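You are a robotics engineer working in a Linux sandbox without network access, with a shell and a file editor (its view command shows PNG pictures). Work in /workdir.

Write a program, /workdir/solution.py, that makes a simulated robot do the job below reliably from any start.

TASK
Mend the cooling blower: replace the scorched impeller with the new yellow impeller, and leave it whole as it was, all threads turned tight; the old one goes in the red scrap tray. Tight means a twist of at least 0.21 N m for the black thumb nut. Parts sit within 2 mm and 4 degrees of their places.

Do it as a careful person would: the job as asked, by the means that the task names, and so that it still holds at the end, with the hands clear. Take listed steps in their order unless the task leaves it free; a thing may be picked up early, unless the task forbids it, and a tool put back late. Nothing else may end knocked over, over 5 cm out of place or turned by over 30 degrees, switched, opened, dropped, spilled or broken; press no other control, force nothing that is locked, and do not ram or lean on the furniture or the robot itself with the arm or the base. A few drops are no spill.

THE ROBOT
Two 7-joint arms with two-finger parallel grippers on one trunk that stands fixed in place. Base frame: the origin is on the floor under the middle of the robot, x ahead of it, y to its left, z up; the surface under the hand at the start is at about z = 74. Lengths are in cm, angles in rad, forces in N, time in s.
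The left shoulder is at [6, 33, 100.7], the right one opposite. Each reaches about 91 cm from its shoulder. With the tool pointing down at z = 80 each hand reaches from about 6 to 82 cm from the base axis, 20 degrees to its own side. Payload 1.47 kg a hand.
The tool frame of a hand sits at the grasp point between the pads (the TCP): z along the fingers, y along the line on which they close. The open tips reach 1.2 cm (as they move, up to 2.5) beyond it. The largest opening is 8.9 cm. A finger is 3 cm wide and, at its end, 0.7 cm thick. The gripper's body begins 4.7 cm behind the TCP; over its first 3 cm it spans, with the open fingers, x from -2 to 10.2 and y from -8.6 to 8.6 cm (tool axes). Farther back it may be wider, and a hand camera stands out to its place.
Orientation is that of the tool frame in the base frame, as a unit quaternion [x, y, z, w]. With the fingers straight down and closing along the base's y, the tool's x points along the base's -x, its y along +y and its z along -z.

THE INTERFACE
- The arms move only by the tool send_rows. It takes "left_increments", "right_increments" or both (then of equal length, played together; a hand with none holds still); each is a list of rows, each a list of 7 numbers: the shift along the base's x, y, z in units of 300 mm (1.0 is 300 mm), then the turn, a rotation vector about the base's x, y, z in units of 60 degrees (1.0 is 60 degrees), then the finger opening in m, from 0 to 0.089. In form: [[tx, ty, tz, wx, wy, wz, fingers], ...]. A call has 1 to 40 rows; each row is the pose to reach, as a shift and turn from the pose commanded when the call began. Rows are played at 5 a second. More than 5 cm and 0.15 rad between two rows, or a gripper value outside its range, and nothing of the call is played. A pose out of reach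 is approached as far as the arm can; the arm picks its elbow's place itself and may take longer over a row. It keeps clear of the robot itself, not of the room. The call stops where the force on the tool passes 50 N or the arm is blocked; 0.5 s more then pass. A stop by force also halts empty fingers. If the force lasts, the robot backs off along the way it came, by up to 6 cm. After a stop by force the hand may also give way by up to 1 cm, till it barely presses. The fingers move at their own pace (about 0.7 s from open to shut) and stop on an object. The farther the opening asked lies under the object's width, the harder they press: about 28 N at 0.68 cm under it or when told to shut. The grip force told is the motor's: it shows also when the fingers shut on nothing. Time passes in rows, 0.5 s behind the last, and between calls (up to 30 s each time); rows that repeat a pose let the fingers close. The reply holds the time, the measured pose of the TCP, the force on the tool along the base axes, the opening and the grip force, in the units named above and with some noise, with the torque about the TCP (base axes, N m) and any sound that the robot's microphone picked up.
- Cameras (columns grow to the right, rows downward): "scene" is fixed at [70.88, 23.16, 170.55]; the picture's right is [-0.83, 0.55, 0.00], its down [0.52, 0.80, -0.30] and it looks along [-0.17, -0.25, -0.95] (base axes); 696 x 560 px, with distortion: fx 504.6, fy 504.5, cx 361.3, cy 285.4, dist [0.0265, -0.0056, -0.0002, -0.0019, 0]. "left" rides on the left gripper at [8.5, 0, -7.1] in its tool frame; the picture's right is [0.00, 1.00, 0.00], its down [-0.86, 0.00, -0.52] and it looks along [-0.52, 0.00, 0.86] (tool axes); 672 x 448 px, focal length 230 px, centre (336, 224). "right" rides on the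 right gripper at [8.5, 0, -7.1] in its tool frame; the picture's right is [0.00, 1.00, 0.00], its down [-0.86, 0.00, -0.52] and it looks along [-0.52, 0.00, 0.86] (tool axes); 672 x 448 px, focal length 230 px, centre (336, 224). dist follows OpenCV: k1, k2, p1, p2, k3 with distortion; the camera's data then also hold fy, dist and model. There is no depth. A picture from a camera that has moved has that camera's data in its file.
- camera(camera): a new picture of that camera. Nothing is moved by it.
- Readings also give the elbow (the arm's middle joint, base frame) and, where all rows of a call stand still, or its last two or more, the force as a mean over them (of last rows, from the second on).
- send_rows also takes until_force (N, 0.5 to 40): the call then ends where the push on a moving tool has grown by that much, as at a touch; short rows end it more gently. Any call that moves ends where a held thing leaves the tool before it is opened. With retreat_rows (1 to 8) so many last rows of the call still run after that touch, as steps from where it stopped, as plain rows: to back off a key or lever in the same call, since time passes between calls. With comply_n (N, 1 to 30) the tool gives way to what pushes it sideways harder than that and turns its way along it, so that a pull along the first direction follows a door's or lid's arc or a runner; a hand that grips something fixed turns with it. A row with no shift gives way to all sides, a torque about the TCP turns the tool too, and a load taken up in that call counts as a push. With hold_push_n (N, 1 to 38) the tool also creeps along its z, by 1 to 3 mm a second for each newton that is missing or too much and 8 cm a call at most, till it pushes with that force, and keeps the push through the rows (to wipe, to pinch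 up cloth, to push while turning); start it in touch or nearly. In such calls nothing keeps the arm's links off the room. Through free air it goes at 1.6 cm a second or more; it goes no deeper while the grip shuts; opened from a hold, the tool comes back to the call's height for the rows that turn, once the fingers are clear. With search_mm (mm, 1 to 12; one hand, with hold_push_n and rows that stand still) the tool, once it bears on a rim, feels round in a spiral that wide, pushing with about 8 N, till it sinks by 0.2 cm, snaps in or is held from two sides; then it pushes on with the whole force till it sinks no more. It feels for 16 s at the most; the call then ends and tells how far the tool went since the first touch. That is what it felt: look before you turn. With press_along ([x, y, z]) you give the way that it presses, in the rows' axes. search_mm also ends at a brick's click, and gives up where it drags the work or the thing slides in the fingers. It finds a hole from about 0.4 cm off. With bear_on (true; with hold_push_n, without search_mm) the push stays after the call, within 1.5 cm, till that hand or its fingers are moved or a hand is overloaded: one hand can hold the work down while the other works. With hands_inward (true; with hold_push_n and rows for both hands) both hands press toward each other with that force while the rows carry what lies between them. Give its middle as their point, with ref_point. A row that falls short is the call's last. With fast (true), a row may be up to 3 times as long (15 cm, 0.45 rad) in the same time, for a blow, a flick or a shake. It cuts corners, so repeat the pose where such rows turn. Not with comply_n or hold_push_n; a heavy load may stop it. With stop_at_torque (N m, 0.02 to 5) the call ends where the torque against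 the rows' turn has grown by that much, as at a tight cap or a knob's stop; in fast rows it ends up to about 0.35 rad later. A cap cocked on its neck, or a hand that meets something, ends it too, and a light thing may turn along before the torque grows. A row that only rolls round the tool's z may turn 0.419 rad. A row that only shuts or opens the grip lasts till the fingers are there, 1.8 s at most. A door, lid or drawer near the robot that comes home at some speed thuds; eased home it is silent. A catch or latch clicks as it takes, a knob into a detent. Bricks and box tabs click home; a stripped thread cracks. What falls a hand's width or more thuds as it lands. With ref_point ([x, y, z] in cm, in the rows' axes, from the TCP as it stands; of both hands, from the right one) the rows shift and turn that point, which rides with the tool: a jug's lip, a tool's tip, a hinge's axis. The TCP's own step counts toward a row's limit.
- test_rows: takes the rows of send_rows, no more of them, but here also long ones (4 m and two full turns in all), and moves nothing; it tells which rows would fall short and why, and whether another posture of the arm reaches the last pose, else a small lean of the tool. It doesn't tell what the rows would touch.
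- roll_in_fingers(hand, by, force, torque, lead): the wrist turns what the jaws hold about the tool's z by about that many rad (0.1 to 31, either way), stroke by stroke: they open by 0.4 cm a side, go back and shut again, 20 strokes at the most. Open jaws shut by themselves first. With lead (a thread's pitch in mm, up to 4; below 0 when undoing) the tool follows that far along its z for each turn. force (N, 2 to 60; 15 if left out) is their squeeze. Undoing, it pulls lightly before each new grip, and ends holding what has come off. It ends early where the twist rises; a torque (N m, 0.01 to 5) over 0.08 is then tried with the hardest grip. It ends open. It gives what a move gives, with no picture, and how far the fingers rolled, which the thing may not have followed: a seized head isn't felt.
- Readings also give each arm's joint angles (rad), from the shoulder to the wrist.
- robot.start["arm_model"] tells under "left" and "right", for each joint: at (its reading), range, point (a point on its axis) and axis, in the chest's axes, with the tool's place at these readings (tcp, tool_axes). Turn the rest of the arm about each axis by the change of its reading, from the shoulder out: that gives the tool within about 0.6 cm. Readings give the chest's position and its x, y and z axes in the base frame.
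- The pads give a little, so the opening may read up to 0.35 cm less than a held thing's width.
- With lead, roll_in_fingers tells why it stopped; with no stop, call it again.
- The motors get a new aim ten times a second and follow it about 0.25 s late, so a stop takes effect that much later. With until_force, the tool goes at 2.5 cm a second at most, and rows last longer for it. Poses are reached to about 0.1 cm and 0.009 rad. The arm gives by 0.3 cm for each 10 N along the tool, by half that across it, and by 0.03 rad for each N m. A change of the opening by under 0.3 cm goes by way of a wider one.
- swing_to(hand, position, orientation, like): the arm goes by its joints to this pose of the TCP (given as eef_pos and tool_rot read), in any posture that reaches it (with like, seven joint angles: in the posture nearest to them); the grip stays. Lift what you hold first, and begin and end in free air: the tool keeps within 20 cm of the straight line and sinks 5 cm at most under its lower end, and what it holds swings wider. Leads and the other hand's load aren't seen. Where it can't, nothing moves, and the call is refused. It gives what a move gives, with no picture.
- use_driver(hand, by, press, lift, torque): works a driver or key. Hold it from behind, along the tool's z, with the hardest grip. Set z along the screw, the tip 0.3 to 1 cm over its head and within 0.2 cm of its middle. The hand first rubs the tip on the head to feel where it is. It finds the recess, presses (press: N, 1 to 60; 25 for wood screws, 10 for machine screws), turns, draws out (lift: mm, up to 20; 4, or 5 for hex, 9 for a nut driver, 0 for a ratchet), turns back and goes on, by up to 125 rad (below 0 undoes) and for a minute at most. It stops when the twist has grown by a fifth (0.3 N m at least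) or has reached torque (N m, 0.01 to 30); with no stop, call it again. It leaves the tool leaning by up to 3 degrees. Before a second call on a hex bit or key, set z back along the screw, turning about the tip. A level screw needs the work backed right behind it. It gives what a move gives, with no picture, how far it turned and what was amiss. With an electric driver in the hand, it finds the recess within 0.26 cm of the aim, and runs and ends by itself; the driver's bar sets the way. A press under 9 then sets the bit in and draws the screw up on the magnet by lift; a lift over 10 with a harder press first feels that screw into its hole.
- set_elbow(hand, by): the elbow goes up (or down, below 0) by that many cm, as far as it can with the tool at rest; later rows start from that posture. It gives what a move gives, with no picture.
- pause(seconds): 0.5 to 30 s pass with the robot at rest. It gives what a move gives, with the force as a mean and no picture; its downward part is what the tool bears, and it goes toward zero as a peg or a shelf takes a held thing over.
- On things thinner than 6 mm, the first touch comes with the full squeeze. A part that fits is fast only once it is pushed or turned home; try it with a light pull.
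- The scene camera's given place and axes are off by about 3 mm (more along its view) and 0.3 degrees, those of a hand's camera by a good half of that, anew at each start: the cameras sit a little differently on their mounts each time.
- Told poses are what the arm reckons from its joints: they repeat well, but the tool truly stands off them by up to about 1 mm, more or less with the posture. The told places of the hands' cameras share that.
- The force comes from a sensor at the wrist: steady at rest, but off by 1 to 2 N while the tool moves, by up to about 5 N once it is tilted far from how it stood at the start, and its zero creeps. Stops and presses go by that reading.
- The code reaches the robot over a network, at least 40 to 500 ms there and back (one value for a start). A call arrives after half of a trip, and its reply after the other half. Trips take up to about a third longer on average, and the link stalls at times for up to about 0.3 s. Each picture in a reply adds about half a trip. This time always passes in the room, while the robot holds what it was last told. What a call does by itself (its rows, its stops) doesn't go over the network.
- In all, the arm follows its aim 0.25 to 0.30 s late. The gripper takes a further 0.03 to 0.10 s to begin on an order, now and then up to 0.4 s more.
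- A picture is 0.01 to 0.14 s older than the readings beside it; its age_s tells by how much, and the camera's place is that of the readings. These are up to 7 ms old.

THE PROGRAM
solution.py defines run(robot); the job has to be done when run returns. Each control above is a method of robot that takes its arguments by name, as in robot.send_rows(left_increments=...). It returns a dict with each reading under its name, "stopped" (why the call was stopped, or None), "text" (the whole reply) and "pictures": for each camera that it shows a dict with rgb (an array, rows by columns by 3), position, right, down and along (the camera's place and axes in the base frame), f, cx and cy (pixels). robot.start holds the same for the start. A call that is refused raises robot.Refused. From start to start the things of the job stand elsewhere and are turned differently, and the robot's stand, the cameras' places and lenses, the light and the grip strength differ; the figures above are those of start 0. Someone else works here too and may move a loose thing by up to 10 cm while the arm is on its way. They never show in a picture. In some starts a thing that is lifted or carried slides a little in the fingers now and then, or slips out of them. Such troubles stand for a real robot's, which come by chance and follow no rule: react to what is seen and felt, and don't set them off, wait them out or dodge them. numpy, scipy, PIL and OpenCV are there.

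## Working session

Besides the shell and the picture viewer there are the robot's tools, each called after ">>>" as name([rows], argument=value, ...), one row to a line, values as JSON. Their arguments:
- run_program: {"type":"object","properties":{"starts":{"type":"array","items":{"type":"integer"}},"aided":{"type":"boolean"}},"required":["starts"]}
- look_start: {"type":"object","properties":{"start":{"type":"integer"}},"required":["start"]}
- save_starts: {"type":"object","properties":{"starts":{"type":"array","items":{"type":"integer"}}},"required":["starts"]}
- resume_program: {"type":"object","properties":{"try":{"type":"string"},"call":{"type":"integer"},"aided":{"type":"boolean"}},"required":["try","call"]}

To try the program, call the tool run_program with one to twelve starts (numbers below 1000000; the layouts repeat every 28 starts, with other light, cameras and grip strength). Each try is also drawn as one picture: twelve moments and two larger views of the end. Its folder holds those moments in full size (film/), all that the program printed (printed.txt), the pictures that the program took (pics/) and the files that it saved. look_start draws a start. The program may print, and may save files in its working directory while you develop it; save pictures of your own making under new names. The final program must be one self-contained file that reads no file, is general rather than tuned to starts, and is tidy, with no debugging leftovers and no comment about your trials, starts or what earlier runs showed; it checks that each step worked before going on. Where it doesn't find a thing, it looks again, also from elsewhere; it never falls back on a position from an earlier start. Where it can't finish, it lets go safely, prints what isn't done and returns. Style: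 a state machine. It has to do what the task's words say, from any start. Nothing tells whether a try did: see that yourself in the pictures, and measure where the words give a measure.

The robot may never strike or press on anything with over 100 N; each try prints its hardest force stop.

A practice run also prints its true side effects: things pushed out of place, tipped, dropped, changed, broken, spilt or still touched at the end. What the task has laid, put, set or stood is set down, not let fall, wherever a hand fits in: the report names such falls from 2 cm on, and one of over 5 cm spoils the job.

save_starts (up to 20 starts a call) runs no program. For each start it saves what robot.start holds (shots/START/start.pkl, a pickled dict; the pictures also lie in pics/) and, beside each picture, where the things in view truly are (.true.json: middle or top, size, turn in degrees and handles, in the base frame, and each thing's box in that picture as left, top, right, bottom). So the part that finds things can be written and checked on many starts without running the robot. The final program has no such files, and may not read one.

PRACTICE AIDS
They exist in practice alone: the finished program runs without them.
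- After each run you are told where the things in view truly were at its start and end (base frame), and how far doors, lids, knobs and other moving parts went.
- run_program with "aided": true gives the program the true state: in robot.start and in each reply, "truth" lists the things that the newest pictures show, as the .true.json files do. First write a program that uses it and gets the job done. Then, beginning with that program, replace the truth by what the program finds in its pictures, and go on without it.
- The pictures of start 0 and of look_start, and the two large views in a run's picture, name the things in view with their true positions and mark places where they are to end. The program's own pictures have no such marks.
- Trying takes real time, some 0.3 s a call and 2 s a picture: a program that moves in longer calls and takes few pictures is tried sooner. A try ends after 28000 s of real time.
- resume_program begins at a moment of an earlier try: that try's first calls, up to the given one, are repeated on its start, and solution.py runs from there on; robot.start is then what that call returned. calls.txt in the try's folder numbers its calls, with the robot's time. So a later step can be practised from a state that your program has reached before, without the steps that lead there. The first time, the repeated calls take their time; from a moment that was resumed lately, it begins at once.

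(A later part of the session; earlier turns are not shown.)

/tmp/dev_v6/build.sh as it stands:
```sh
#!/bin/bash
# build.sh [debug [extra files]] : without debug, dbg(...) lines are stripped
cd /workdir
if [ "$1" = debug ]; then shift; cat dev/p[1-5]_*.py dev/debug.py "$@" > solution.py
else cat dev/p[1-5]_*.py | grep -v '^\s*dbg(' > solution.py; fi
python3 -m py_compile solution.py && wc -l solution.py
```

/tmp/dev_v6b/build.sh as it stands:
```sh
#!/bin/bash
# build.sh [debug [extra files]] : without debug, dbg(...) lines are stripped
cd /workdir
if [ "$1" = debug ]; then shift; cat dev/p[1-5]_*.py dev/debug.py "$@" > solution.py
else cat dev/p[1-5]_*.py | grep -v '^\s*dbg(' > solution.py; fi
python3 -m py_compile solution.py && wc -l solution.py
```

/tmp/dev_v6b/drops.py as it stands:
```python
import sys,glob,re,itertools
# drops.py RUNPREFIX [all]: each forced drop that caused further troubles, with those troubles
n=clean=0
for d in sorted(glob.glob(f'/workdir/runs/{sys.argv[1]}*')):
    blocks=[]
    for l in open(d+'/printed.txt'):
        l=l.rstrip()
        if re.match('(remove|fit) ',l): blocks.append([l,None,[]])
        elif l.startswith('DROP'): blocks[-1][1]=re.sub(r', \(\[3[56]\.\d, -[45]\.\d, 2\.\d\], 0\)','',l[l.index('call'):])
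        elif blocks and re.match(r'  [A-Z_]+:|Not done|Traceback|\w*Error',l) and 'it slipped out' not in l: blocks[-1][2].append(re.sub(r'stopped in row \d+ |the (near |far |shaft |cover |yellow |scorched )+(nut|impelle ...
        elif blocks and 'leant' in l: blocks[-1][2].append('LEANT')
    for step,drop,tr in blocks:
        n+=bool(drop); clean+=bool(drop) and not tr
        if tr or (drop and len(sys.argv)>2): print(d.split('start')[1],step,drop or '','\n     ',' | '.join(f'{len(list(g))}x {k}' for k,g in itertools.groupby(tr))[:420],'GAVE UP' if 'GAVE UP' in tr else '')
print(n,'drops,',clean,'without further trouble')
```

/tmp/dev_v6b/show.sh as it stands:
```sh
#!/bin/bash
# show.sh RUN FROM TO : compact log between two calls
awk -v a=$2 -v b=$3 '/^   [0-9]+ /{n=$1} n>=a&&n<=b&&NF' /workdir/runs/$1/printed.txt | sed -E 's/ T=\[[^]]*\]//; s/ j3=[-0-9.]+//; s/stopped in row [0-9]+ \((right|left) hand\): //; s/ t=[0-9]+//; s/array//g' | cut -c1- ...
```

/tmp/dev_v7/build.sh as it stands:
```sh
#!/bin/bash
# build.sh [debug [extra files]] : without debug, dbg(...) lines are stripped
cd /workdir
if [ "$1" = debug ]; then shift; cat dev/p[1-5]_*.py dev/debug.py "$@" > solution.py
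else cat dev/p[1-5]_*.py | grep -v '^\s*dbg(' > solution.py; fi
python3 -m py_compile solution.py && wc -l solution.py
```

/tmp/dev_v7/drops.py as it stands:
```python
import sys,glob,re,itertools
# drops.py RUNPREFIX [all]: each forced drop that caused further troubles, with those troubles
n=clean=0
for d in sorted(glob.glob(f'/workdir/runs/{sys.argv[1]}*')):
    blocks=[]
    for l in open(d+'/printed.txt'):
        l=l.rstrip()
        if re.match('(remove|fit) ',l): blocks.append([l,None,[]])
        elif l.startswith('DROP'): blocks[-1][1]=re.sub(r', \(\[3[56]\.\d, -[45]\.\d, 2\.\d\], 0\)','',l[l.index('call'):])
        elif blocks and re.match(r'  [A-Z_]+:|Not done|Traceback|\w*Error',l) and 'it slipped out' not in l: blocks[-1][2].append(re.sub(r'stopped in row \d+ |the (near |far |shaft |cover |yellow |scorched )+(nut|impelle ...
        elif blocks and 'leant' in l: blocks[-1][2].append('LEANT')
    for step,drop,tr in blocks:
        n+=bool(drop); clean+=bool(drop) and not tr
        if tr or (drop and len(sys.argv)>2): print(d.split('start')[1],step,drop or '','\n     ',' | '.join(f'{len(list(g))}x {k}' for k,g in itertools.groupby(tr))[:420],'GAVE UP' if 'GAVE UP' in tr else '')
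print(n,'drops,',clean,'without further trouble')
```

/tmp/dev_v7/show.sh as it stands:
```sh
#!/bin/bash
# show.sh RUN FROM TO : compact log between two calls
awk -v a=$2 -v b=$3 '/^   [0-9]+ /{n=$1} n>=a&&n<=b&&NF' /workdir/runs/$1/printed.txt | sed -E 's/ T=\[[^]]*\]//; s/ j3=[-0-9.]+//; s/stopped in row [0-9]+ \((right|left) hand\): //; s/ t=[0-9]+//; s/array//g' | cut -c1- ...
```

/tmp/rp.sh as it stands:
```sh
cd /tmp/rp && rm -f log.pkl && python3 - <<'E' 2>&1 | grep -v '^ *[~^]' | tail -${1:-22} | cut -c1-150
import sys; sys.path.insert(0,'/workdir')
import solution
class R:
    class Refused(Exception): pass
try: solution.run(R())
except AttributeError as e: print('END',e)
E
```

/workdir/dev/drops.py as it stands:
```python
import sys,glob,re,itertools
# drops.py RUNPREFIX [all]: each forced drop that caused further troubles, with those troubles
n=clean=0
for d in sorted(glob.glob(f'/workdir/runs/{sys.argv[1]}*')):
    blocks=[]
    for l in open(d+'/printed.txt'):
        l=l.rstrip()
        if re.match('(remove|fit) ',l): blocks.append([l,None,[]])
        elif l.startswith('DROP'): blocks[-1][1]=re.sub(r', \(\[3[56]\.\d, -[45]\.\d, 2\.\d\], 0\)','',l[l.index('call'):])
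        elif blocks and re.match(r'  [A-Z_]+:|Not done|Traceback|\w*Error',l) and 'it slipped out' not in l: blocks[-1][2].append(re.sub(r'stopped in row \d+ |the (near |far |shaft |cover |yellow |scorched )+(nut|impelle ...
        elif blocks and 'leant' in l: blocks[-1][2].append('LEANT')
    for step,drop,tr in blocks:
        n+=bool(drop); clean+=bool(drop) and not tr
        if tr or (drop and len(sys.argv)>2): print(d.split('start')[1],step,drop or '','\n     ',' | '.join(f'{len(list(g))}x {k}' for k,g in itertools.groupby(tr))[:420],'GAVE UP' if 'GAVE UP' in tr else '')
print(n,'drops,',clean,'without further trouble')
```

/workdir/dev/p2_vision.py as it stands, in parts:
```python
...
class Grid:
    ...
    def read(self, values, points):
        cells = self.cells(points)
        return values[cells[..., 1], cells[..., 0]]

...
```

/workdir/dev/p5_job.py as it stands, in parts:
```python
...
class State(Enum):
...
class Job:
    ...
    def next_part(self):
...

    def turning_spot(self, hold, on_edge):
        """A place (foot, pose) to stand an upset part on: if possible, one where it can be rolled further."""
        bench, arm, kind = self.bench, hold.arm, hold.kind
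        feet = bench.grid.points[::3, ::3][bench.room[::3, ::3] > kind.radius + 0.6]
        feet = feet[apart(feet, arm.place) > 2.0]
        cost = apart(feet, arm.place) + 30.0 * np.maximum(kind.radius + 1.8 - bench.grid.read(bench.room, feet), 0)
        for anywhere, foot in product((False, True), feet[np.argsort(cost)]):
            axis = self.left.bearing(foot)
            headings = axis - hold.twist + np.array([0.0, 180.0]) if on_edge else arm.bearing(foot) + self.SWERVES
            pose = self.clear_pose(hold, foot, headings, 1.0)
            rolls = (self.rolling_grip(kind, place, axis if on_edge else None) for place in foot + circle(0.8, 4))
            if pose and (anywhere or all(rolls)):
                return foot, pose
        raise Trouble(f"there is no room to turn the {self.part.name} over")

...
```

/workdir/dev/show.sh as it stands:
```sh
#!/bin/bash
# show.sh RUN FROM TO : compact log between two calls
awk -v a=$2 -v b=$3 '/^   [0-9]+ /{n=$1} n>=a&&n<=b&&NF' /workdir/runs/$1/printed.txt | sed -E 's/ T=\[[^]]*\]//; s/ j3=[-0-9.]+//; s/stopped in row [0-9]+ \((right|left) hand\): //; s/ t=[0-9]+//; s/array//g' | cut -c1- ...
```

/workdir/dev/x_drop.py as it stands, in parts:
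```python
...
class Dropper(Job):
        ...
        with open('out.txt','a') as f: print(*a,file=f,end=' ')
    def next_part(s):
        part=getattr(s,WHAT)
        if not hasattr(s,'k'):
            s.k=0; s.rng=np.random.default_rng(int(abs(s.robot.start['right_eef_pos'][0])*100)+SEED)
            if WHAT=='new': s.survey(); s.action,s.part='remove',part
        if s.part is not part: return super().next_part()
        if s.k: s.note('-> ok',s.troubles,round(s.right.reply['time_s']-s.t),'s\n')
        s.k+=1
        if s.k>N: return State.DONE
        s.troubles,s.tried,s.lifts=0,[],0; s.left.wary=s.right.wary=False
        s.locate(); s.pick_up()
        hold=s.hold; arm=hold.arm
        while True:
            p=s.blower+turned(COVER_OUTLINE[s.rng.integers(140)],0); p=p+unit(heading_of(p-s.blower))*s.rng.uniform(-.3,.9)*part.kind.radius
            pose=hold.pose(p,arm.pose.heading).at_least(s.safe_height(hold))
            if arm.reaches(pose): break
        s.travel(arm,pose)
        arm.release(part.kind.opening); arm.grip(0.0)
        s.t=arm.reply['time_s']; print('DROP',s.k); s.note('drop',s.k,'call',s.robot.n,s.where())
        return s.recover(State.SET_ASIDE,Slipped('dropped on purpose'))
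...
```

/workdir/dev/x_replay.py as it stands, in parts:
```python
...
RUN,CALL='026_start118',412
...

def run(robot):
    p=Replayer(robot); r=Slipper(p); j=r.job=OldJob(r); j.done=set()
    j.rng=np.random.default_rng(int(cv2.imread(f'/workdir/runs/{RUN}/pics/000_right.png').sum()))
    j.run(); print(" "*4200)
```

```bash
cd /workdir && sed -i "s/^RUN,CALL=.*/RUN,CALL='026_start122',370/" dev/x_replay.py && python3 - <<'E'
import re
old=open('/tmp/dev_v7/p5_job.py').read()
def method(n): return re.search(r'    def '+n+r'\(self.*?\n\n(?=    (def|#))',old,re.S).group(0)
s=open('dev/x_replay.py').read()
s=s.replace('def run(robot):',method('turning_spot').replace('"""\n','"""\n        if self.robot.n>CALL: return super().turning_spot(hold,on_edge)\n',1)+'''    def next_part(s):
        return State.DONE if s.robot.n>CALL else super().next_part()
def run(robot):''')
open('dev/x_replay.py','w').write(s)
E
dev/build.sh debug dev/x_slip.py dev/x_replay.py; bash /tmp/rp.sh 5
```

```text
1811 solution.py
      truth scorched impeller (61.5, -3.0, 80.6) -178.0 1
DROP remove shaft nut call 369 from [-4.2, -3.2, 13.6] to [([-0.2, -3.5, 7.7], 177), ([36.0, -5.1, 2.6], 0)]
  SET_ASIDE: it slipped out of the fingers
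   370 r 16 t=840 p=[51.2, -9.27, 89.39] h=27.6 F=[0.4, 1.1, -0.1] T=[-0.17, 0.05, -0.03] w=8.87 g=0.2 j3=0.1 {'until_force': 12.0}  
END 'R' object has no attribute 'camera'
```

>>> resume_program(try="026_start122", call=370, aided=true)

```text
start 122: the program ran to its end; ended at 1273 s after 105 calls; force stops 0; side effects: none; picture: runs/028_start122/film.png
truly, at the start (base frame, cm): yellow impeller middle [82.2, 7.2, 75.6], turned 15.0 degrees; blower cover middle [61.5, -3.0, 82.9], turned 180.0 degrees; black thumb nut middle [61.5, -3.0, 82.9], turned -180.0 degrees; black thumb nut middle [68.3, -3.0, 82.5], turned -180.0 degrees; black thumb nut middle [54.7, -3.0, 82.5], turned -180.0 degrees; scorched impeller middle [61.5, -3.0, 80.6], turned -180.0 degrees; scrap tray top [43.8, -1.5, 74.4], turned 180.0 degrees; leaflet middle [57.9, -25.4, 87.3], turned -173.0 degrees; red scrap tray middle [43.8, -1.5, 75.8], turned 180.0 degrees
truly, at the end (base frame, cm): yellow impeller middle [82.2, 7.2, 75.6], turned 15.0 degrees; blower cover middle [56.7, 11.3, 75.5], turned 180.0 degrees; black thumb nut middle [47.1, 15.4, 74.7], turned 146.0 degrees; black thumb nut middle [37.6, 10.7, 74.7], turned -25.0 degrees; black thumb nut middle [44.0, 10.7, 74.7], turned -101.0 degrees; scorched impeller middle [61.5, -3.0, 80.6], turned -178.0 degrees; scrap tray top [43.8, -1.5, 74.4], turned 180.0 degrees; leaflet middle [57.9, -25.4, 87.3], turned -173.0 degrees; red scrap tray middle [43.8, -1.5, 75.8], turned 180.0 degrees
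```

```bash
cd /workdir; dev/show.sh 028_start122 371 600 | grep -vE '^   [0-9]+ [rl] |camera' | cut -c1-120; for r in 021 022; do python3 dev/drops.py $r | grep -B1 'GAVE UP' | cut -c1-150; done
```

```text
   # ranged shaft nut None None
   # upset None
   # turn over Lie.UPSIDE_DOWN False right 22.0 -86.21 2.75
  LOCATE: the shaft nut had fallen over
      truth black thumb nut (33.9, 5.4, 74.7) -2.0 180
      truth scorched impeller (61.5, -3.0, 80.6) -178.0 0
   # ranged shaft nut None None
   # upset (([33.927,  5.567, 74.04 ]), None)
   # turn over Lie.UPSIDE_DOWN True left -19.0 -44.499 2.81
  LOCATE: the shaft nut had fallen over
      truth black thumb nut (48.8, 15.8, 75.4) 72.0 90
   # ranged shaft nut None None
   # upset (([48.802, 15.954, 74.04 ]), 169.6951141357422)
   # turn over Lie.ON_EDGE True left -8.0 -10.305 2.84
  LOCATE: the shaft nut had fallen over
      truth black thumb nut (73.3, 15.2, 74.7) 153.0 0
   # ranged shaft nut (([73.198, 15.336, 74.04 ]), 0.0) [73.187 15.347 74.409]
   # pick left 0.0 -14.724 False [73.187 15.347 75.909] [73.286 15.295 75.909] 0.0 110.928
      truth black thumb nut (73.3, 15.3, 74.8) 154.0 1
   # held False [-0.017 -0.094 -0.019]
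The blower is mended.
100 fit the cover call 539 from [-3.2, 9.6, 16.3] to [([-3.7, 10.2, 1.9], 5)] 
      13x LOCATE: is no longer where it was seen | 1x GAVE UP GAVE UP
101 fit the yellow impeller call 359 from [-0.1, -0.1, 16.0] to [([0.0, -0.0, 6.6], 0)] 
      1x LOCATE:  is no longer where it was seen | 1x LIFT_OFF:  does not sit home | 11x LOCATE:  is not to be seen | 1x GAVE UP GAVE UP
102 fit the far cover nut call 592 from [6.8, 0.0, 13.3] to [([8.2, 41.0, -71.4], 36)] 
      8x LOCATE:  is not to be seen | 4x LOCATE: (right hand): the force on the tool passed its limit a | 1x LOCATE:  is not to be seen | 1x GAVE UP G
--
103 fit the yellow impeller call 462 from [0.0, 0.0, 16.3] to [([0.0, 0.1, 6.6], 0)] 
      13x LOCATE:  is not to be seen | 1x GAVE UP GAVE UP
--
105 fit the yellow impeller call 380 from [1.6, 2.5, 16.2] to [([7.7, 13.0, 1.8], 154)] 
      13x LOCATE: the fingers met something over  | 1x GAVE UP GAVE UP
106 remove the far cover nut call 174 from [-2.1, 7.3, 14.4] to [([-2.0, 76.4, -73.3], 180)] 
      2x LOCATE: no hand gets at  | 11x LOCATE: (right hand): the force on the tool passed its limit a | 1x GAVE UP GAVE UP
109 remove the cover call 194 from [-0.8, 2.4, 16.3] to [([-4.4, 11.4, 1.5], 180)] 
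      13x LOCATE: the fingers met something over the cover | 1x GAVE UP GAVE UP
--
111 fit the yellow impeller call 419 from [-0.3, -0.0, 14.7] to [([-0.1, 0.2, 6.6], 0)] 
      13x LOCATE:  is not to be seen | 1x GAVE UP GAVE UP
114 fit the yellow impeller call 351 from [0.1, -0.1, 15.5] to [([-0.1, 0.1, 6.6], 0)] 
      5x LOCATE:  is not to be seen | 1x LOCATE:  is no longer where it was seen | 7x LOCATE:  is not to be seen | 1x GAVE UP GAVE UP
--
115 fit the yellow impeller call 458 from [-0.1, -0.0, 14.6] to [([-0.0, 0.0, 6.6], 0)] 
      13x LOCATE:  is not to be seen | 1x GAVE UP GAVE UP
151 fit the yellow impeller call 365 from [0.0, 0.0, 15.8] to [([0.1, 0.0, 6.6], 0)] 
      13x LOCATE:  is not to be seen | 1x GAVE UP GAVE UP
100 remove the scorched impeller call 309 from [-8.9, 0.8, 16.0] to [([13.5, 13.7, 3.3], 90)] 
      1x LOCATE:  had fallen over | 1x LOCATE: there is no room to turn  over | 11x SET_ASIDE: there is no room for  | 1x GIVE_UP: there is no room fo
--
103 fit the shaft nut call 479 from [-17.4, 13.6, 12.2] to [([-14.0, 13.6, 0.7], 180)] 
      13x LOCATE: the fingers missed  | 1x GAVE UP GAVE UP
--
105 fit the yellow impeller call 456 from [1.6, 2.4, 16.2] to [([7.7, 14.1, 1.6], 180)] 
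      9x LOCATE: there is no room to turn  over | 1x LOCATE: the fingers missed  | 2x LOCATE: there is no room to turn  over | 1x GAVE UP GAVE UP
106 fit the shaft nut call 412 from [-0.0, -0.0, 13.2] to [([-2.8, -3.5, 5.9], 41)] 
      12x LOCATE: the fingers met something over  | 1x GAVE UP GAVE UP
--
109 fit the shaft nut call 499 from [-0.0, 0.0, 13.6] to [([-3.8, -2.8, 6.2], 90)] 
      1x LOCATE: the fingers missed  | 12x LOCATE: the fingers met something over  | 1x GAVE UP GAVE UP
--
115 fit the far cover nut call 634 from [6.8, 0.1, 14.2] to [([4.1, -2.6, 8.6], 180)] 
      4x LOCATE:  is not to be seen | 1x GAVE UP GAVE UP
151 remove the shaft nut call 264 from [4.0, 3.5, 13.7] to [([3.8, 3.3, 1.5], 0)] 
      2x LOCATE: the fingers missed  | 1x LOCATE:  is not to be seen | 3x LOCATE: the fingers missed  | 1x LOCATE:  is not to be seen | 1x GAVE UP GAV
```

```bash
cd /workdir && dev/build.sh && python3 dev/lint.py; cp solution.py /tmp/solution_v8.py; rm -rf /tmp/dev_v8; cp -r dev /tmp/dev_v8; diff /tmp/solution_v7.py solution.py; awk 'length>120' solution.py; python3 /tmp/t5.py 2>&1 | tail -30 | cut -c1-170
```

```text
1678 solution.py
undefined top self
undefined top foot
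196a197
> NUT_BORE = Mark(0.5, 0.66, 0.36, whiteness, 0.1, hidden=3)      # on the underside
386a388,393
> def shows_underside(view, bore):
>     """Whether a nut's plain dark underside shows round a bore."""
>     ring = brightness(view.colours(bore - 0.5 * UP + circle(1.1, 24)[None]))
>     return ring.std() < 0.13 * ring.mean() and ring.mean() < 150
> 
> 
643a651
>     body: float         # height up to which it has that radius
661,663c669,671
< NUT = Kind(BRASS_RING, 1.4, NUT_HEIGHT, 2.8, 4.0, 0.25, STUD_TOP, THREAD_TOP + 0.13, 1.2, is_black)
< COVER = Kind(INLET, 8.0, 3.0, 5.6, 7.2, 0.8, STUD_TOP + COVER_THICKNESS, 0.15, 3.6)
< NEW_IMPELLER = Kind(NEW_BORE, 3.4, 3.2, 1.8, 3.4, 2.17, STUD_TOP + 3.2, 0.15, 1.6, is_yellowish, bladed=True)
---
> NUT = Kind(BRASS_RING, 1.4, NUT_HEIGHT, NUT_HEIGHT, 2.8, 4.0, 0.25, STUD_TOP, THREAD_TOP + 0.13, 1.2, is_black)
> COVER = Kind(INLET, 8.0, COVER_THICKNESS, 3.0, 5.6, 7.2, 0.8, STUD_TOP + COVER_THICKNESS, 0.15, 3.6)
> NEW_IMPELLER = Kind(NEW_BORE, 3.4, 2.0, 3.2, 1.8, 3.4, 2.17, STUD_TOP + 3.2, 0.15, 1.6, is_yellowish, bladed=True)
700,703c708,709
<         if self.kind is not COVER:
<             return [self.outline(self.top, self.heading)]
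<         return [self.outline(self.top - (COVER.height - COVER_THICKNESS) * UP, self.heading),
<                 self.top + circle(COVER.width / 2)]
---
>         return [self.outline(self.top - (self.kind.height - self.kind.body) * UP, self.heading),
>                 self.top + circle(self.kind.width / 2)]
1340,1345c1346,1347
<         self.turn_nut(hold, 15.0, per_row=3.0)
<         self.turn_nut(hold, stroke - 15.0, lead)
<         for rise in np.arange(hold.foot[2] - nut.seat[2], 2.0 * THREAD_TOP, lead):
<             self.regrip(hold, -1, min(rise, THREAD_TOP), 0.6)
<             self.turn_nut(hold, stroke, lead)
<             if rise + lead > 0.75 * THREAD_TOP and not self.is_threaded(arm):
---
>         for strokes, rise in enumerate(np.arange(max(hold.foot[2] - nut.seat[2], 0.0), 2.0 * THREAD_TOP, lead)):
>             if rise > 0.75 * THREAD_TOP and not self.is_threaded(arm):
1347a1350,1354
>             if strokes:
>                 self.regrip(hold, -1, min(rise, THREAD_TOP), 0.6)
>             else:
>                 self.turn_nut(hold, 15.0, per_row=3.0)
>             self.turn_nut(hold, self.seat_heading(nut, hold, 1) - arm.pose.heading, lead)
1463c1470
<     def range_part(self, part, view, near):
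---
>     def range_part(self, part, mark, view, near):
1468,1469c1475,1476
<             tops = [top for top in range_marks(view, other, part.kind.mark, near, 12.0, np.arange(11.0))
<                     if self.may_be(part, view, top)]
---
>             tops = [top for top in range_marks(view, other, mark, near, 12.0, np.arange(11.0))
>                     if self.may_be(part, view, top) and (mark is not NUT_BORE or shows_underside(view, top))]
1512c1519
<         foot = self.range_part(part, view, near)
---
>         foot = self.range_part(part, kind.mark, view, near)
1516c1523
<                 return self.feel_for(part) if apart(place, part.seat) < STUD_OFFSET + 1.0 else None
---
>                 return self.search_blower(part, view) if apart(place, part.seat) < STUD_OFFSET + 1.0 else None
1527,1528c1534,1538
<     def feel_for(self, part):
<         """Feel for a part on its stud, where its mark may not show; gives what examine gives."""
---
>     def search_blower(self, part, view):
>         """Look for a nut on its back, then feel for the part on its stud; gives what examine gives."""
>         foot = self.range_part(part, NUT_BORE, view, self.blower) if part.kind is NUT else None
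>         if foot is not None:
>             return foot, 0.0, Lie.UPSIDE_DOWN
1560a1571
>         feet = feet[apart(feet, arm.place) > 2.0]
1566c1577,1578
<             if pose and (anywhere or self.rolling_grip(kind, foot + unit(axis), axis if on_edge else None)):
---
>             rolls = (self.rolling_grip(kind, place, axis if on_edge else None) for place in foot + circle(0.8, 4))
>             if pose and (anywhere or all(rolls)):
0 [62. -3.] [-15. -11.] t10 e16 [ 11. -10.] t8 e26 [-5. 14.] t10 e8 [  5. -12.] t6 e26 | r30/0/0.0/20 r0/-32/0.0/15 r0/49/0.0/26 r0/0/0.0/15 r0/-32/0.0/17 0.7
1 [62. -3.] [-18.  14.] t16 e8 [-24.  14.] t21 e7 [-5. 14.] t10 e8 [ 10. -10.] t6 e32 | r26/0/0.0/13 r0/48/0.0/10 r0/49/0.0/18 r0/0/0.0/23 r0/0/0.0/23 0.9
2 [ 66. -13.] [-16. -11.] t10 e16 [-18.  14.] t16 e8 [-5. 14.] t10 e8 [-22. -10.] t12 e10 | r15/-0/0.0/24 r0/0/0.0/20 r0/58/0.0/33 r0/0/0.0/37 r0/0/0.0/19 0.8
3 [62. -3.] [-15. -12.] t10 e16 [-7. 14.] t10 e8 [  9. -14.] t10 e30 [-10. -17.] t10 e21 | r9/0/0.0/23 r0/0/0.0/17 r0/76/0.0/18 r0/0/0.0/32 r0/-32/0.0/22 0.8
4 [56. -3.] [-9. 13.] t10 e9 [ 2. 15.] t10 e7 [ 15. -10.] t11 e22 [-14. -10.] t9 e18 | r15/-0/0.0/15 r0/-48/0.0/15 r0/88/0.0/13 r0/0/0.0/20 r0/0/0.0/24 0.8
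5 [ 62. -13.] [-15. -11.] t10 e16 [ 5. 14.] t10 e7 [ 13. -12.] t9 e28 [-11.  14.] t12 e8 | r0/0/0.0/33 r0/0/0.0/35 r0/83/0.0/17 r0/0/0.0/30 r0/-32/0.0/19 0.8
6 [62. -3.] [-18.  14.] t16 e8 [ 11. -10.] t8 e21 [-5. 14.] t10 e8 [  6. -10.] t6 e21 | r22/0/0.2/12 r0/-48/0.0/12 r0/49/0.0/18 r0/0/0.0/10 r0/0/0.0/23 0.7
7 [56. -8.] [-15. -10.] t10 e16 [ 12. -10.] t9 e30 [ 6. 14.] t10 e8 [-9. 13.] t10 e10 | r6/0/0.0/20 r0/0/0.0/33 r0/55/0.0/29 r0/0/0.0/18 r0/-48/0.0/19 0.8
8 [62. -8.] [-18.   9.] t13 e13 [ 10. -10.] t6 e29 [-7. 14.] t10 e8 [-23.  13.] t20 e9 | r12/0/0.0/12 r0/0/0.0/25 r0/51/0.0/23 r0/32/0.0/12 r0/0/0.0/23 0.8
9 [62. -3.] [-18.  14.] t16 e8 [ 10. -10.] t6 e32 [-5. 14.] t10 e8 [-24.  14.] t21 e8 | r18/0/0.0/12 r0/0/0.0/25 r0/49/0.0/20 r0/16/0.1/11 r0/0/0.0/24 0.8
10 [62. -3.] [-18.  14.] t16 e8 [-24.  14.] t21 e7 [-5. 14.] t10 e8 [-13. -10.] t6 e18 | l26/0/0.0/35 ->[14. -3.] r0/96/0.0/13 r0/49/0.0/21 r0/0/0.0/27 r0/0/0.0/26 0.9
11 [ 56. -13.] [-13. -15.] t10 e18 [17. -6.] t10 e27 [  9. -14.] t11 e33 [12. 10.] t10 e12 | r0/0/0.0/36 r0/0/0.0/31 r0/84/0.0/20 r0/0/0.0/25 r0/0/0.0/19 0.8
12 011_start12 no IndexError('list index out of range')
13 [66. -8.] [-26.   3.] t13 e5 [-26.   9.] t18 e5 [-17.  15.] t17 e7 [-6. 18.] t14 e4 | r0/0/0.0/16 r0/-16/0.0/16 r0/47/0.0/21 r6/0/0.0/18 r0/0/0.0/16 0.9
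14 [56. -8.] [-15. -10.] t10 e16 [16. -6.] t10 e28 [  9. -14.] t11 e33 [-9. 13.] t10 e9 | r30/0/0.0/22 r0/0/0.0/32 r0/79/0.0/18 r0/0/0.0/20 r0/-48/0.0/19 0.8
15 [62. -8.] [-18.   8.] t13 e12 [ 12. -10.] t10 e29 [-7. 14.] t10 e8 [  6. -13.] t8 e24 | r18/0/0.0/21 r0/0/0.0/15 r0/51/0.0/27 r0/0/0.0/16 r0/0/0.0/28 0.8
16 [62. -8.] [-18.  14.] t16 e8 [ 12. -10.] t10 e32 [-5. 14.] t10 e8 [  6. -12.] t7 e28 | r12/0/0.0/13 r0/-16/0.0/13 r0/52/0.0/21 r0/0/0.0/12 r0/0/0.0/24 0.8
17 [56. -3.] [-9. 13.] t10 e9 [ 2. 15.] t10 e6 [ 12. -13.] t10 e34 [-14. -12.] t9 e17 | r9/0/0.0/18 r0/-32/0.0/15 r0/75/0.0/15 r0/0/0.0/22 r0/0/0.0/26 0.8
18 [62. -8.] [-15. -10.] t10 e16 [ 12. -10.] t8 e32 [-5. 14.] t10 e8 [  6. -11.] t7 e33 | r22/0/0.0/25 r0/-32/0.0/16 r0/52/0.0/32 r0/0/0.0/17 r0/-32/0.0/20 0.7
19 [62. -3.] [-13. -10.] t8 e18 [ 11. -10.] t9 e26 [-5. 14.] t10 e8 [  5. -12.] t6 e29 | r18/0/0.0/14 r0/-32/0.0/13 r0/49/0.0/20 r0/0/0.0/11 r0/-48/0.0/14 0.7
20 [62. -8.] [-15. -10.] t10 e16 [ 1. 15.] t10 e7 [ 12. -13.] t10 e29 [-9. 13.] t10 e9 | r6/0/0.0/21 r0/0/0.0/27 r0/80/0.0/15 r0/0/0.0/24 r0/-32/0.0/16 0.8
21 [ 66. -13.] [-9. 13.] t10 e9 [  8. -11.] t8 e24 [-14. -14.] t10 e18 [-1. 15.] t10 e7 | r15/0/0.0/36 r0/0/0.0/38 r0/83/0.0/22 r0/0/0.0/18 r0/0/0.0/41 0.7
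22 [62. -3.] [-15. -12.] t10 e16 [-9. 13.] t10 e9 [  9. -14.] t11 e28 [-2. 15.] t10 e7 | r34/0/0.0/16 r0/0/0.0/25 r0/76/0.0/17 r0/0/0.0/27 r0/-32/0.0/18 0.7
23 [56. -8.] [-9. 13.] t10 e10 [17. -8.] t9 e16 [ 6. 14.] t10 e8 [-15.  14.] t14 e9 | r0/0/0.0/17 r0/0/0.0/25 r0/55/0.0/19 r0/0/0.0/12 r0/0/0.0/24 0.8
24 [ 56. -13.] [-9. 13.] t10 e9 [17. -2.] t9 e24 [ 8. 14.] t10 e8 [14.  6.] t8 e16 | r22/0/0.0/22 r0/0/0.0/21 r0/60/0.0/26 r0/0/0.0/17 r0/0/0.0/30 0.8
25 [62. -8.] [-14. -10.] t9 e16 [ 12. -10.] t8 e21 [-5. 14.] t10 e8 [-18.  14.] t16 e8 | l38/0/0.0/38 ->[11. 11.] r0/0/0.0/30 r0/52/0.0/27 r0/0/0.0/15 r0/-48/0.0/16 0.8
26 [ 62. -13.] [-15. -11.] t9 e16 [ 6. 11.] t7 e11 [-5. 14.] t10 e8 [-18.  14.] t16 e8 | r15/0/0.0/18 r0/0/0.0/36 r0/56/0.0/33 r0/0/0.0/28 r0/-32/0.0/18 0.7
27 [66. -3.] [-13. -11.] t8 e19 [ 10. -11.] t10 e28 [-15.  15.] t16 e7 [  4. -14.] t7 e27 | r6/0/0.0/18 r0/0/0.0/12 r0/45/0.0/21 r12/-0/0.0/11 r0/-32/0.0/13 0.7
```

>>> run_program(starts=[212,213,214,215,216,217,218,219,220,221,222,223])

```text
start 212: the program ran to its end; ended at 1171 s after 613 calls; force stops 0; side effects: none; picture: runs/029_start212/film.png
truly, at the start (base frame, cm): yellow impeller middle [76.6, -7.6, 75.6], turned 138.0 degrees; blower cover middle [61.5, -8.0, 82.9], turned 180.0 degrees; black thumb nut middle [61.5, -8.0, 82.9], turned -180.0 degrees; black thumb nut middle [68.3, -8.0, 82.5], turned -180.0 degrees; black thumb nut middle [54.7, -8.0, 82.5], turned -180.0 degrees; scorched impeller middle [61.5, -8.0, 80.6], turned -180.0 degrees; scrap tray top [43.8, -6.5, 74.4], turned 180.0 degrees; red scrap tray middle [43.8, -6.5, 75.8], turned 180.0 degrees; leaflet middle [60.4, -33.7, 87.3], turned 170.0 degrees
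truly, at the end (base frame, cm): yellow impeller middle [61.5, -8.0, 80.6], turned 143.0 degrees; blower cover middle [61.5, -8.0, 82.9], turned 180.0 degrees; black thumb nut middle [61.5, -8.0, 82.9], turned -62.0 degrees; black thumb nut middle [68.3, -8.0, 82.5], turned 17.0 degrees; black thumb nut middle [54.7, -8.0, 82.5], turned 17.0 degrees; scorched impeller middle [43.8, -6.3, 76.0], turned -169.0 degrees; scrap tray top [43.8, -6.5, 74.4], turned -180.0 degrees; leaflet middle [60.4, -33.7, 87.3], turned 170.0 degrees; red scrap tray middle [43.8, -6.5, 75.8], turned -180.0 degrees
remove the near cover nut
remove the far cover nut
remove the cover
remove the shaft nut
remove the scorched impeller
fit the yellow impeller
fit the shaft nut
  tight at 0.35 N m
fit the cover
fit the far cover nut
  tight at 0.35 N m
fit the near cover nut
  tight at 0.35 N m
The blower is mended.

start 213: the program ran to its end; ended at 1221 s after 628 calls; force stops 0; side effects: none; picture: runs/029_start213/film.png
truly, at the start (base frame, cm): yellow impeller middle [70.1, 3.4, 75.6], turned 19.0 degrees; blower cover middle [56.5, -3.1, 82.9], turned 180.0 degrees; black thumb nut middle [56.5, -3.0, 82.9], turned 180.0 degrees; black thumb nut middle [63.3, -3.0, 82.5], turned 180.0 degrees; black thumb nut middle [49.7, -3.0, 82.5], turned 180.0 degrees; scorched impeller middle [56.5, -3.0, 80.6], turned 180.0 degrees; scrap tray top [38.8, -1.5, 74.4], turned 180.0 degrees; leaflet middle [55.6, -31.1, 87.3], turned 177.0 degrees; red scrap tray middle [38.8, -1.5, 75.8], turned 180.0 degrees
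truly, at the end (base frame, cm): yellow impeller middle [56.5, -3.0, 80.6], turned 14.0 degrees; blower cover middle [56.5, -3.0, 82.9], turned 180.0 degrees; black thumb nut middle [56.5, -3.0, 82.9], turned 110.0 degrees; black thumb nut middle [63.3, -3.0, 82.5], turned 41.0 degrees; black thumb nut middle [49.7, -3.0, 82.5], turned 45.0 degrees; scorched impeller middle [38.7, -1.3, 76.0], turned -167.0 degrees; scrap tray top [38.8, -1.5, 74.4], turned 180.0 degrees; leaflet middle [55.6, -31.1, 87.3], turned 177.0 degrees; red scrap tray middle [38.8, -1.5, 75.8], turned 180.0 degrees
remove the near cover nut
remove the far cover nut
remove the cover
remove the shaft nut
remove the scorched impeller
fit the yellow impeller
  LOCATE: the fingers missed the yellow impeller
fit the shaft nut
  tight at 0.35 N m
fit the cover
fit the far cover nut
  tight at 0.35 N m
fit the near cover nut
  tight at 0.35 N m
The blower is mended.

start 214: the program ran to its end; ended at 1300 s after 560 calls; force stops 0; side effects: none; picture: runs/029_start214/film.png
truly, at the start (base frame, cm): yellow impeller middle [77.0, -0.7, 75.6], turned -5.0 degrees; blower cover middle [61.5, -8.1, 82.9], turned 180.0 degrees; black thumb nut middle [61.5, -8.0, 82.9], turned 180.0 degrees; black thumb nut middle [68.3, -8.0, 82.5], turned 180.0 degrees; black thumb nut middle [54.7, -8.0, 82.5], turned 180.0 degrees; scorched impeller middle [61.5, -8.0, 80.6], turned 180.0 degrees; scrap tray top [43.8, -6.5, 74.4], turned 180.0 degrees; leaflet middle [63.6, -35.0, 87.3], turned -167.0 degrees; red scrap tray middle [43.8, -6.5, 75.8], turned 180.0 degrees
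truly, at the end (base frame, cm): yellow impeller middle [61.5, -8.0, 80.6], turned -5.0 degrees; blower cover middle [61.4, -8.0, 82.9], turned 180.0 degrees; black thumb nut middle [61.5, -8.0, 82.9], turned -58.0 degrees; black thumb nut middle [33.3, -36.6, 75.4], turned -156.0 degrees; black thumb nut middle [46.3, -19.3, 74.7], turned -29.0 degrees; scorched impeller middle [43.8, -6.4, 76.0], turned -169.0 degrees; scrap tray top [43.8, -6.5, 74.4], turned 180.0 degrees; leaflet middle [63.2, -34.7, 87.3], turned -168.0 degrees
remove the near cover nut
remove the far cover nut
remove the cover
remove the shaft nut
remove the scorched impeller
fit the yellow impeller
fit the shaft nut
  tight at 0.35 N m
fit the cover
fit the far cover nut
  FIT: it slipped out of the fingers
  LOCATE: the far cover nut had fallen over
  LOCATE: the fingers missed the far cover nut
  LOCATE: the far cover nut had fallen over
  LOCATE: the far cover nut had fallen over
  LOCATE: the right hand met something on its way
  LOCATE: the right hand met something on its way
  LOCATE: the right hand met something on its way
  GIVE_UP: the right hand met something on its way
Not done: fit the far cover nut, fit the near cover nut

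start 215: the program ran to its end; ended at 1030 s after 598 calls; force stops 0; side effects: none; picture: runs/029_start215/film.png
truly, at the start (base frame, cm): yellow impeller middle [74.2, 2.9, 75.6], turned 18.0 degrees; blower cover middle [61.5, -3.0, 82.9], turned 180.0 degrees; black thumb nut middle [61.5, -3.0, 82.9], turned -180.0 degrees; black thumb nut middle [68.3, -3.0, 82.5], turned -180.0 degrees; black thumb nut middle [54.7, -3.0, 82.5], turned -180.0 degrees; scorched impeller middle [61.5, -3.0, 80.6], turned -180.0 degrees; scrap tray top [43.8, -1.5, 74.4], turned 180.0 degrees; leaflet middle [56.1, -28.7, 87.3], turned 177.0 degrees; red scrap tray middle [43.8, -1.5, 75.8], turned 180.0 degrees
truly, at the end (base frame, cm): yellow impeller middle [61.5, -3.0, 80.6], turned 18.0 degrees; blower cover middle [61.5, -3.0, 82.9], turned 180.0 degrees; black thumb nut middle [61.5, -3.0, 82.9], turned -54.0 degrees; black thumb nut middle [68.3, -3.0, 82.5], turned 10.0 degrees; black thumb nut middle [54.7, -3.0, 82.5], turned 111.0 degrees; scorched impeller middle [43.9, -1.3, 76.0], turned -169.0 degrees; scrap tray top [43.8, -1.5, 74.4], turned 180.0 degrees; leaflet middle [56.1, -28.7, 87.3], turned 177.0 degrees; red scrap tray middle [43.8, -1.5, 75.8], turned 180.0 degrees
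remove the near cover nut
remove the far cover nut
remove the cover
remove the shaft nut
remove the scorched impeller
fit the yellow impeller
fit the shaft nut
  tight at 0.35 N m
fit the cover
fit the far cover nut
  tight at 0.35 N m
fit the near cover nut
  tight at 0.35 N m
The blower is mended.

start 216: the program ran to its end; ended at 1261 s after 662 calls; force stops 0; side effects: none; picture: runs/029_start216/film.png
truly, at the start (base frame, cm): yellow impeller middle [70.2, 1.9, 75.6], turned 60.0 degrees; blower cover middle [61.5, -8.0, 82.9], turned 180.0 degrees; black thumb nut middle [61.5, -8.0, 82.9], turned -180.0 degrees; black thumb nut middle [68.3, -8.0, 82.5], turned -180.0 degrees; black thumb nut middle [54.7, -8.0, 82.5], turned -180.0 degrees; scorched impeller middle [61.5, -8.0, 80.6], turned -180.0 degrees; scrap tray top [43.8, -6.5, 74.4], turned 180.0 degrees; red scrap tray middle [43.8, -6.5, 75.8], turned 180.0 degrees; leaflet middle [55.1, -36.3, 87.3], turned 176.0 degrees
truly, at the end (base frame, cm): yellow impeller middle [61.5, -8.0, 80.6], turned 56.0 degrees; blower cover middle [61.5, -8.1, 82.9], turned 180.0 degrees; black thumb nut middle [61.5, -8.0, 82.9], turned 4.0 degrees; black thumb nut middle [68.3, -8.0, 82.5], turned 41.0 degrees; black thumb nut middle [54.7, -8.0, 82.5], turned 91.0 degrees; scorched impeller middle [43.9, -6.3, 76.0], turned -169.0 degrees; scrap tray top [43.8, -6.5, 74.4], turned -180.0 degrees; leaflet middle [55.1, -36.3, 87.3], turned 176.0 degrees; red scrap tray middle [43.8, -6.5, 75.8], turned -180.0 degrees
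remove the near cover nut
remove the far cover nut
remove the cover
remove the shaft nut
remove the scorched impeller
fit the yellow impeller
fit the shaft nut
  LOCATE: the shaft nut is no longer where it was seen
  tight at 0.28 N m
fit the cover
fit the far cover nut
  tight at 0.28 N m
fit the near cover nut
  tight at 0.28 N m
The blower is mended.

start 217: the program ran to its end; ended at 1327 s after 655 calls; force stops 0; side effects: none; picture: runs/029_start217/film.png
truly, at the start (base frame, cm): yellow impeller middle [73.9, -0.6, 75.6], turned -145.0 degrees; blower cover middle [66.5, -13.0, 82.9], turned 180.0 degrees; black thumb nut middle [66.5, -13.0, 82.9], turned -180.0 degrees; black thumb nut middle [73.3, -13.0, 82.5], turned -180.0 degrees; black thumb nut middle [59.7, -13.0, 82.5], turned -180.0 degrees; scorched impeller middle [66.5, -13.0, 80.6], turned -180.0 degrees; scrap tray top [48.8, -11.5, 74.4], turned 180.0 degrees; red scrap tray middle [48.8, -11.5, 75.8], turned 180.0 degrees
truly, at the end (base frame, cm): yellow impeller middle [66.5, -13.0, 80.6], turned -152.0 degrees; blower cover middle [66.5, -13.0, 82.9], turned 180.0 degrees; black thumb nut middle [66.5, -13.0, 82.9], turned 37.0 degrees; black thumb nut middle [73.3, -13.0, 82.5], turned -11.0 degrees; black thumb nut middle [59.7, -13.0, 82.5], turned 24.0 degrees; scorched impeller middle [48.9, -11.5, 76.0], turned -170.0 degrees; scrap tray top [48.8, -11.5, 74.4], turned 180.0 degrees; red scrap tray middle [48.8, -11.5, 75.8], turned 180.0 degrees; leaflet middle [71.6, -41.4, 87.3], turned -162.0 degrees
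remove the near cover nut
remove the far cover nut
remove the cover
remove the shaft nut
remove the scorched impeller
fit the yellow impeller
fit the shaft nut
  tight at 0.28 N m
fit the cover
fit the far cover nut
  tight at 0.35 N m
fit the near cover nut
  tight at 0.28 N m
The blower is mended.

start 218: the program ran to its end; ended at 1045 s after 613 calls; force stops 0; side effects: none; picture: runs/029_start218/film.png
truly, at the start (base frame, cm): yellow impeller middle [83.4, -8.2, 75.6], turned 20.0 degrees; blower cover middle [61.5, -3.1, 82.9], turned 180.0 degrees; black thumb nut middle [61.5, -3.0, 82.9], turned 180.0 degrees; black thumb nut middle [68.3, -3.0, 82.5], turned 180.0 degrees; black thumb nut middle [54.7, -3.0, 82.5], turned 180.0 degrees; scorched impeller middle [61.5, -3.0, 80.6], turned 180.0 degrees; scrap tray top [43.8, -1.5, 74.4], turned 180.0 degrees; leaflet middle [56.4, -34.7, 87.3], turned -179.0 degrees; red scrap tray middle [43.8, -1.5, 75.8], turned 180.0 degrees
truly, at the end (base frame, cm): yellow impeller middle [61.5, -3.0, 80.6], turned 30.0 degrees; blower cover middle [61.5, -3.0, 82.9], turned -180.0 degrees; black thumb nut middle [61.5, -3.0, 82.9], turned 47.0 degrees; black thumb nut middle [68.3, -3.0, 82.5], turned 42.0 degrees; black thumb nut middle [54.7, -3.0, 82.5], turned 30.0 degrees; scorched impeller middle [43.9, -1.3, 76.0], turned -168.0 degrees; scrap tray top [43.8, -1.5, 74.4], turned 180.0 degrees; leaflet middle [56.4, -34.7, 87.3], turned -179.0 degrees; red scrap tray middle [43.8, -1.5, 75.8], turned 180.0 degrees
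remove the near cover nut
remove the far cover nut
remove the cover
remove the shaft nut
remove the scorched impeller
fit the yellow impeller
fit the shaft nut
  tight at 0.35 N m
fit the cover
fit the far cover nut
  tight at 0.35 N m
fit the near cover nut
  tight at 0.35 N m
The blower is mended.

start 219: the program ran to its end; ended at 1063 s after 599 calls; force stops 0; side effects: none; picture: runs/029_start219/film.png
truly, at the start (base frame, cm): yellow impeller middle [68.8, -9.9, 75.6], turned -3.0 degrees; blower cover middle [56.5, -8.1, 82.9], turned 180.0 degrees; black thumb nut middle [56.5, -8.0, 82.9], turned 180.0 degrees; black thumb nut middle [63.3, -8.0, 82.5], turned 180.0 degrees; black thumb nut middle [49.7, -8.0, 82.5], turned 180.0 degrees; scorched impeller middle [56.5, -8.0, 80.6], turned 180.0 degrees; scrap tray top [38.8, -6.5, 74.4], turned 180.0 degrees; red scrap tray middle [38.8, -6.5, 75.8], turned 180.0 degrees; leaflet middle [54.5, -30.8, 87.3], turned 177.0 degrees
truly, at the end (base frame, cm): yellow impeller middle [56.5, -8.0, 80.6], turned 3.0 degrees; blower cover middle [56.5, -8.1, 82.9], turned -180.0 degrees; black thumb nut middle [56.5, -8.0, 82.9], turned 37.0 degrees; black thumb nut middle [63.3, -8.0, 82.5], turned 70.0 degrees; black thumb nut middle [49.7, -8.0, 82.5], turned 46.0 degrees; scorched impeller middle [38.8, -6.2, 76.0], turned -168.0 degrees; scrap tray top [38.8, -6.5, 74.4], turned 180.0 degrees; leaflet middle [54.5, -30.8, 87.3], turned 177.0 degrees; red scrap tray middle [38.8, -6.5, 75.8], turned 180.0 degrees
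remove the near cover nut
remove the far cover nut
remove the cover
remove the shaft nut
remove the scorched impeller
fit the yellow impeller
fit the shaft nut
  tight at 0.35 N m
fit the cover
fit the far cover nut
  tight at 0.35 N m
fit the near cover nut
  tight at 0.35 N m
The blower is mended.

start 220: the program ran to its end; ended at 1177 s after 594 calls; force stops 0; side effects: none; picture: runs/029_start220/film.png
truly, at the start (base frame, cm): yellow impeller middle [78.1, -2.5, 75.6], turned 77.0 degrees; blower cover middle [56.5, -13.1, 82.9], turned 180.0 degrees; black thumb nut middle [56.5, -13.0, 82.9], turned 180.0 degrees; black thumb nut middle [63.3, -13.0, 82.5], turned 180.0 degrees; black thumb nut middle [49.7, -13.0, 82.5], turned 180.0 degrees; scorched impeller middle [56.5, -13.0, 80.6], turned 180.0 degrees; scrap tray top [38.8, -11.5, 74.4], turned 180.0 degrees; leaflet middle [60.1, -33.6, 87.3], turned -171.0 degrees; red scrap tray middle [38.8, -11.5, 75.8], turned 180.0 degrees
truly, at the end (base frame, cm): yellow impeller middle [56.5, -13.0, 80.6], turned 76.0 degrees; blower cover middle [56.5, -13.0, 82.9], turned 179.0 degrees; black thumb nut middle [56.5, -13.0, 82.9], turned 64.0 degrees; black thumb nut middle [63.3, -13.0, 82.5], turned 60.0 degrees; black thumb nut middle [49.7, -13.0, 82.5], turned 44.0 degrees; scorched impeller middle [39.0, -11.3, 76.0], turned -164.0 degrees; scrap tray top [38.8, -11.5, 74.4], turned 180.0 degrees; leaflet middle [60.1, -33.6, 87.3], turned -171.0 degrees; red scrap tray middle [38.8, -11.5, 75.8], turned 180.0 degrees
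remove the near cover nut
remove the far cover nut
remove the cover
remove the shaft nut
remove the scorched impeller
fit the yellow impeller
fit the shaft nut
  tight at 0.35 N m
fit the cover
fit the far cover nut
  tight at 0.35 N m
fit the near cover nut
  tight at 0.35 N m
The blower is mended.

start 221: the program ran to its end; ended at 1196 s after 630 calls; force stops 0; side effects: none; picture: runs/029_start221/film.png
truly, at the start (base frame, cm): yellow impeller middle [83.9, -0.4, 75.6], turned -1.0 degrees; blower cover middle [61.5, -8.1, 82.9], turned 180.0 degrees; black thumb nut middle [61.5, -8.0, 82.9], turned 180.0 degrees; black thumb nut middle [68.3, -8.0, 82.5], turned 180.0 degrees; black thumb nut middle [54.7, -8.0, 82.5], turned 180.0 degrees; scorched impeller middle [61.5, -8.0, 80.6], turned 180.0 degrees; scrap tray top [43.8, -6.5, 74.4], turned 180.0 degrees; leaflet middle [63.5, -33.1, 87.3], turned -175.0 degrees; red scrap tray middle [43.8, -6.5, 75.8], turned 180.0 degrees
truly, at the end (base frame, cm): yellow impeller middle [61.5, -8.0, 80.6], turned -6.0 degrees; blower cover middle [61.5, -8.1, 82.9], turned -180.0 degrees; black thumb nut middle [61.5, -8.0, 82.9], turned 65.0 degrees; black thumb nut middle [68.3, -8.0, 82.5], turned 11.0 degrees; black thumb nut middle [54.7, -8.0, 82.5], turned 92.0 degrees; scorched impeller middle [43.8, -6.3, 76.0], turned -170.0 degrees; scrap tray top [43.8, -6.5, 74.4], turned 180.0 degrees; leaflet middle [63.5, -33.1, 87.3], turned -175.0 degrees; red scrap tray middle [43.8, -6.5, 75.8], turned 180.0 degrees
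remove the near cover nut
remove the far cover nut
remove the cover
remove the shaft nut
remove the scorched impeller
fit the yellow impeller
fit the shaft nut
  tight at 0.35 N m
fit the cover
fit the far cover nut
  tight at 0.35 N m
fit the near cover nut
  tight at 0.35 N m
The blower is mended.

start 222: the program ran to its end; ended at 1169 s after 601 calls; force stops 0; side effects: none; picture: runs/029_start222/film.png
truly, at the start (base frame, cm): yellow impeller middle [80.2, -16.9, 75.6], turned -32.0 degrees; blower cover middle [61.5, -13.1, 82.9], turned 180.0 degrees; black thumb nut middle [61.5, -13.0, 82.9], turned 180.0 degrees; black thumb nut middle [68.3, -13.0, 82.5], turned 180.0 degrees; black thumb nut middle [54.7, -13.0, 82.5], turned 180.0 degrees; scorched impeller middle [61.5, -13.0, 80.6], turned 180.0 degrees; scrap tray top [43.8, -11.5, 74.4], turned 180.0 degrees; red scrap tray middle [43.8, -11.5, 75.8], turned 180.0 degrees; leaflet middle [58.5, -38.4, 87.3], turned -169.0 degrees
truly, at the end (base frame, cm): yellow impeller middle [61.5, -13.0, 80.6], turned -24.0 degrees; blower cover middle [61.5, -13.1, 82.9], turned 180.0 degrees; black thumb nut middle [61.5, -13.0, 82.9], turned 34.0 degrees; black thumb nut middle [68.3, -13.0, 82.5], turned 61.0 degrees; black thumb nut middle [54.7, -13.0, 82.5], turned 91.0 degrees; scorched impeller middle [44.0, -11.2, 76.0], turned -170.0 degrees; scrap tray top [43.8, -11.5, 74.4], turned 180.0 degrees; leaflet middle [58.5, -38.4, 87.3], turned -169.0 degrees; red scrap tray middle [43.8, -11.5, 75.8], turned 180.0 degrees
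remove the near cover nut
remove the far cover nut
remove the cover
remove the shaft nut
remove the scorched impeller
fit the yellow impeller
fit the shaft nut
  tight at 0.35 N m
fit the cover
fit the far cover nut
  tight at 0.35 N m
fit the near cover nut
  tight at 0.35 N m
The blower is mended.

start 223: the program ran to its end; ended at 1333 s after 737 calls; force stops 0; side effects: none; picture: runs/029_start223/film.png
truly, at the start (base frame, cm): yellow impeller middle [63.1, 9.1, 75.6], turned -124.0 degrees; blower cover middle [66.5, -3.1, 82.9], turned 180.0 degrees; black thumb nut middle [66.5, -3.0, 82.9], turned 180.0 degrees; black thumb nut middle [73.3, -3.0, 82.5], turned 180.0 degrees; black thumb nut middle [59.7, -3.0, 82.5], turned 180.0 degrees; scorched impeller middle [66.5, -3.0, 80.6], turned 180.0 degrees; scrap tray top [48.8, -1.5, 74.4], turned 180.0 degrees; red scrap tray middle [48.8, -1.5, 75.8], turned 180.0 degrees; leaflet middle [65.5, -30.0, 87.3], turned 174.0 degrees
truly, at the end (base frame, cm): yellow impeller middle [66.5, -3.0, 80.6], turned -135.0 degrees; blower cover middle [66.5, -3.1, 82.9], turned 180.0 degrees; black thumb nut middle [66.5, -3.0, 82.9], turned -51.0 degrees; black thumb nut middle [73.3, -3.0, 82.5], turned -175.0 degrees; black thumb nut middle [59.7, -3.0, 82.5], turned 115.0 degrees; scorched impeller middle [48.8, -1.3, 76.0], turned -170.0 degrees; scrap tray top [48.8, -1.5, 74.4], turned 180.0 degrees; leaflet middle [65.5, -30.0, 87.3], turned 174.0 degrees; red scrap tray middle [48.8, -1.5, 75.8], turned 180.0 degrees
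remove the near cover nut
remove the far cover nut
remove the cover
remove the shaft nut
remove the scorched impeller
fit the yellow impeller
fit the shaft nut
  tight at 0.35 N m
fit the cover
fit the far cover nut
  tight at 0.35 N m
fit the near cover nut
  tight at 0.35 N m
The blower is mended.
```

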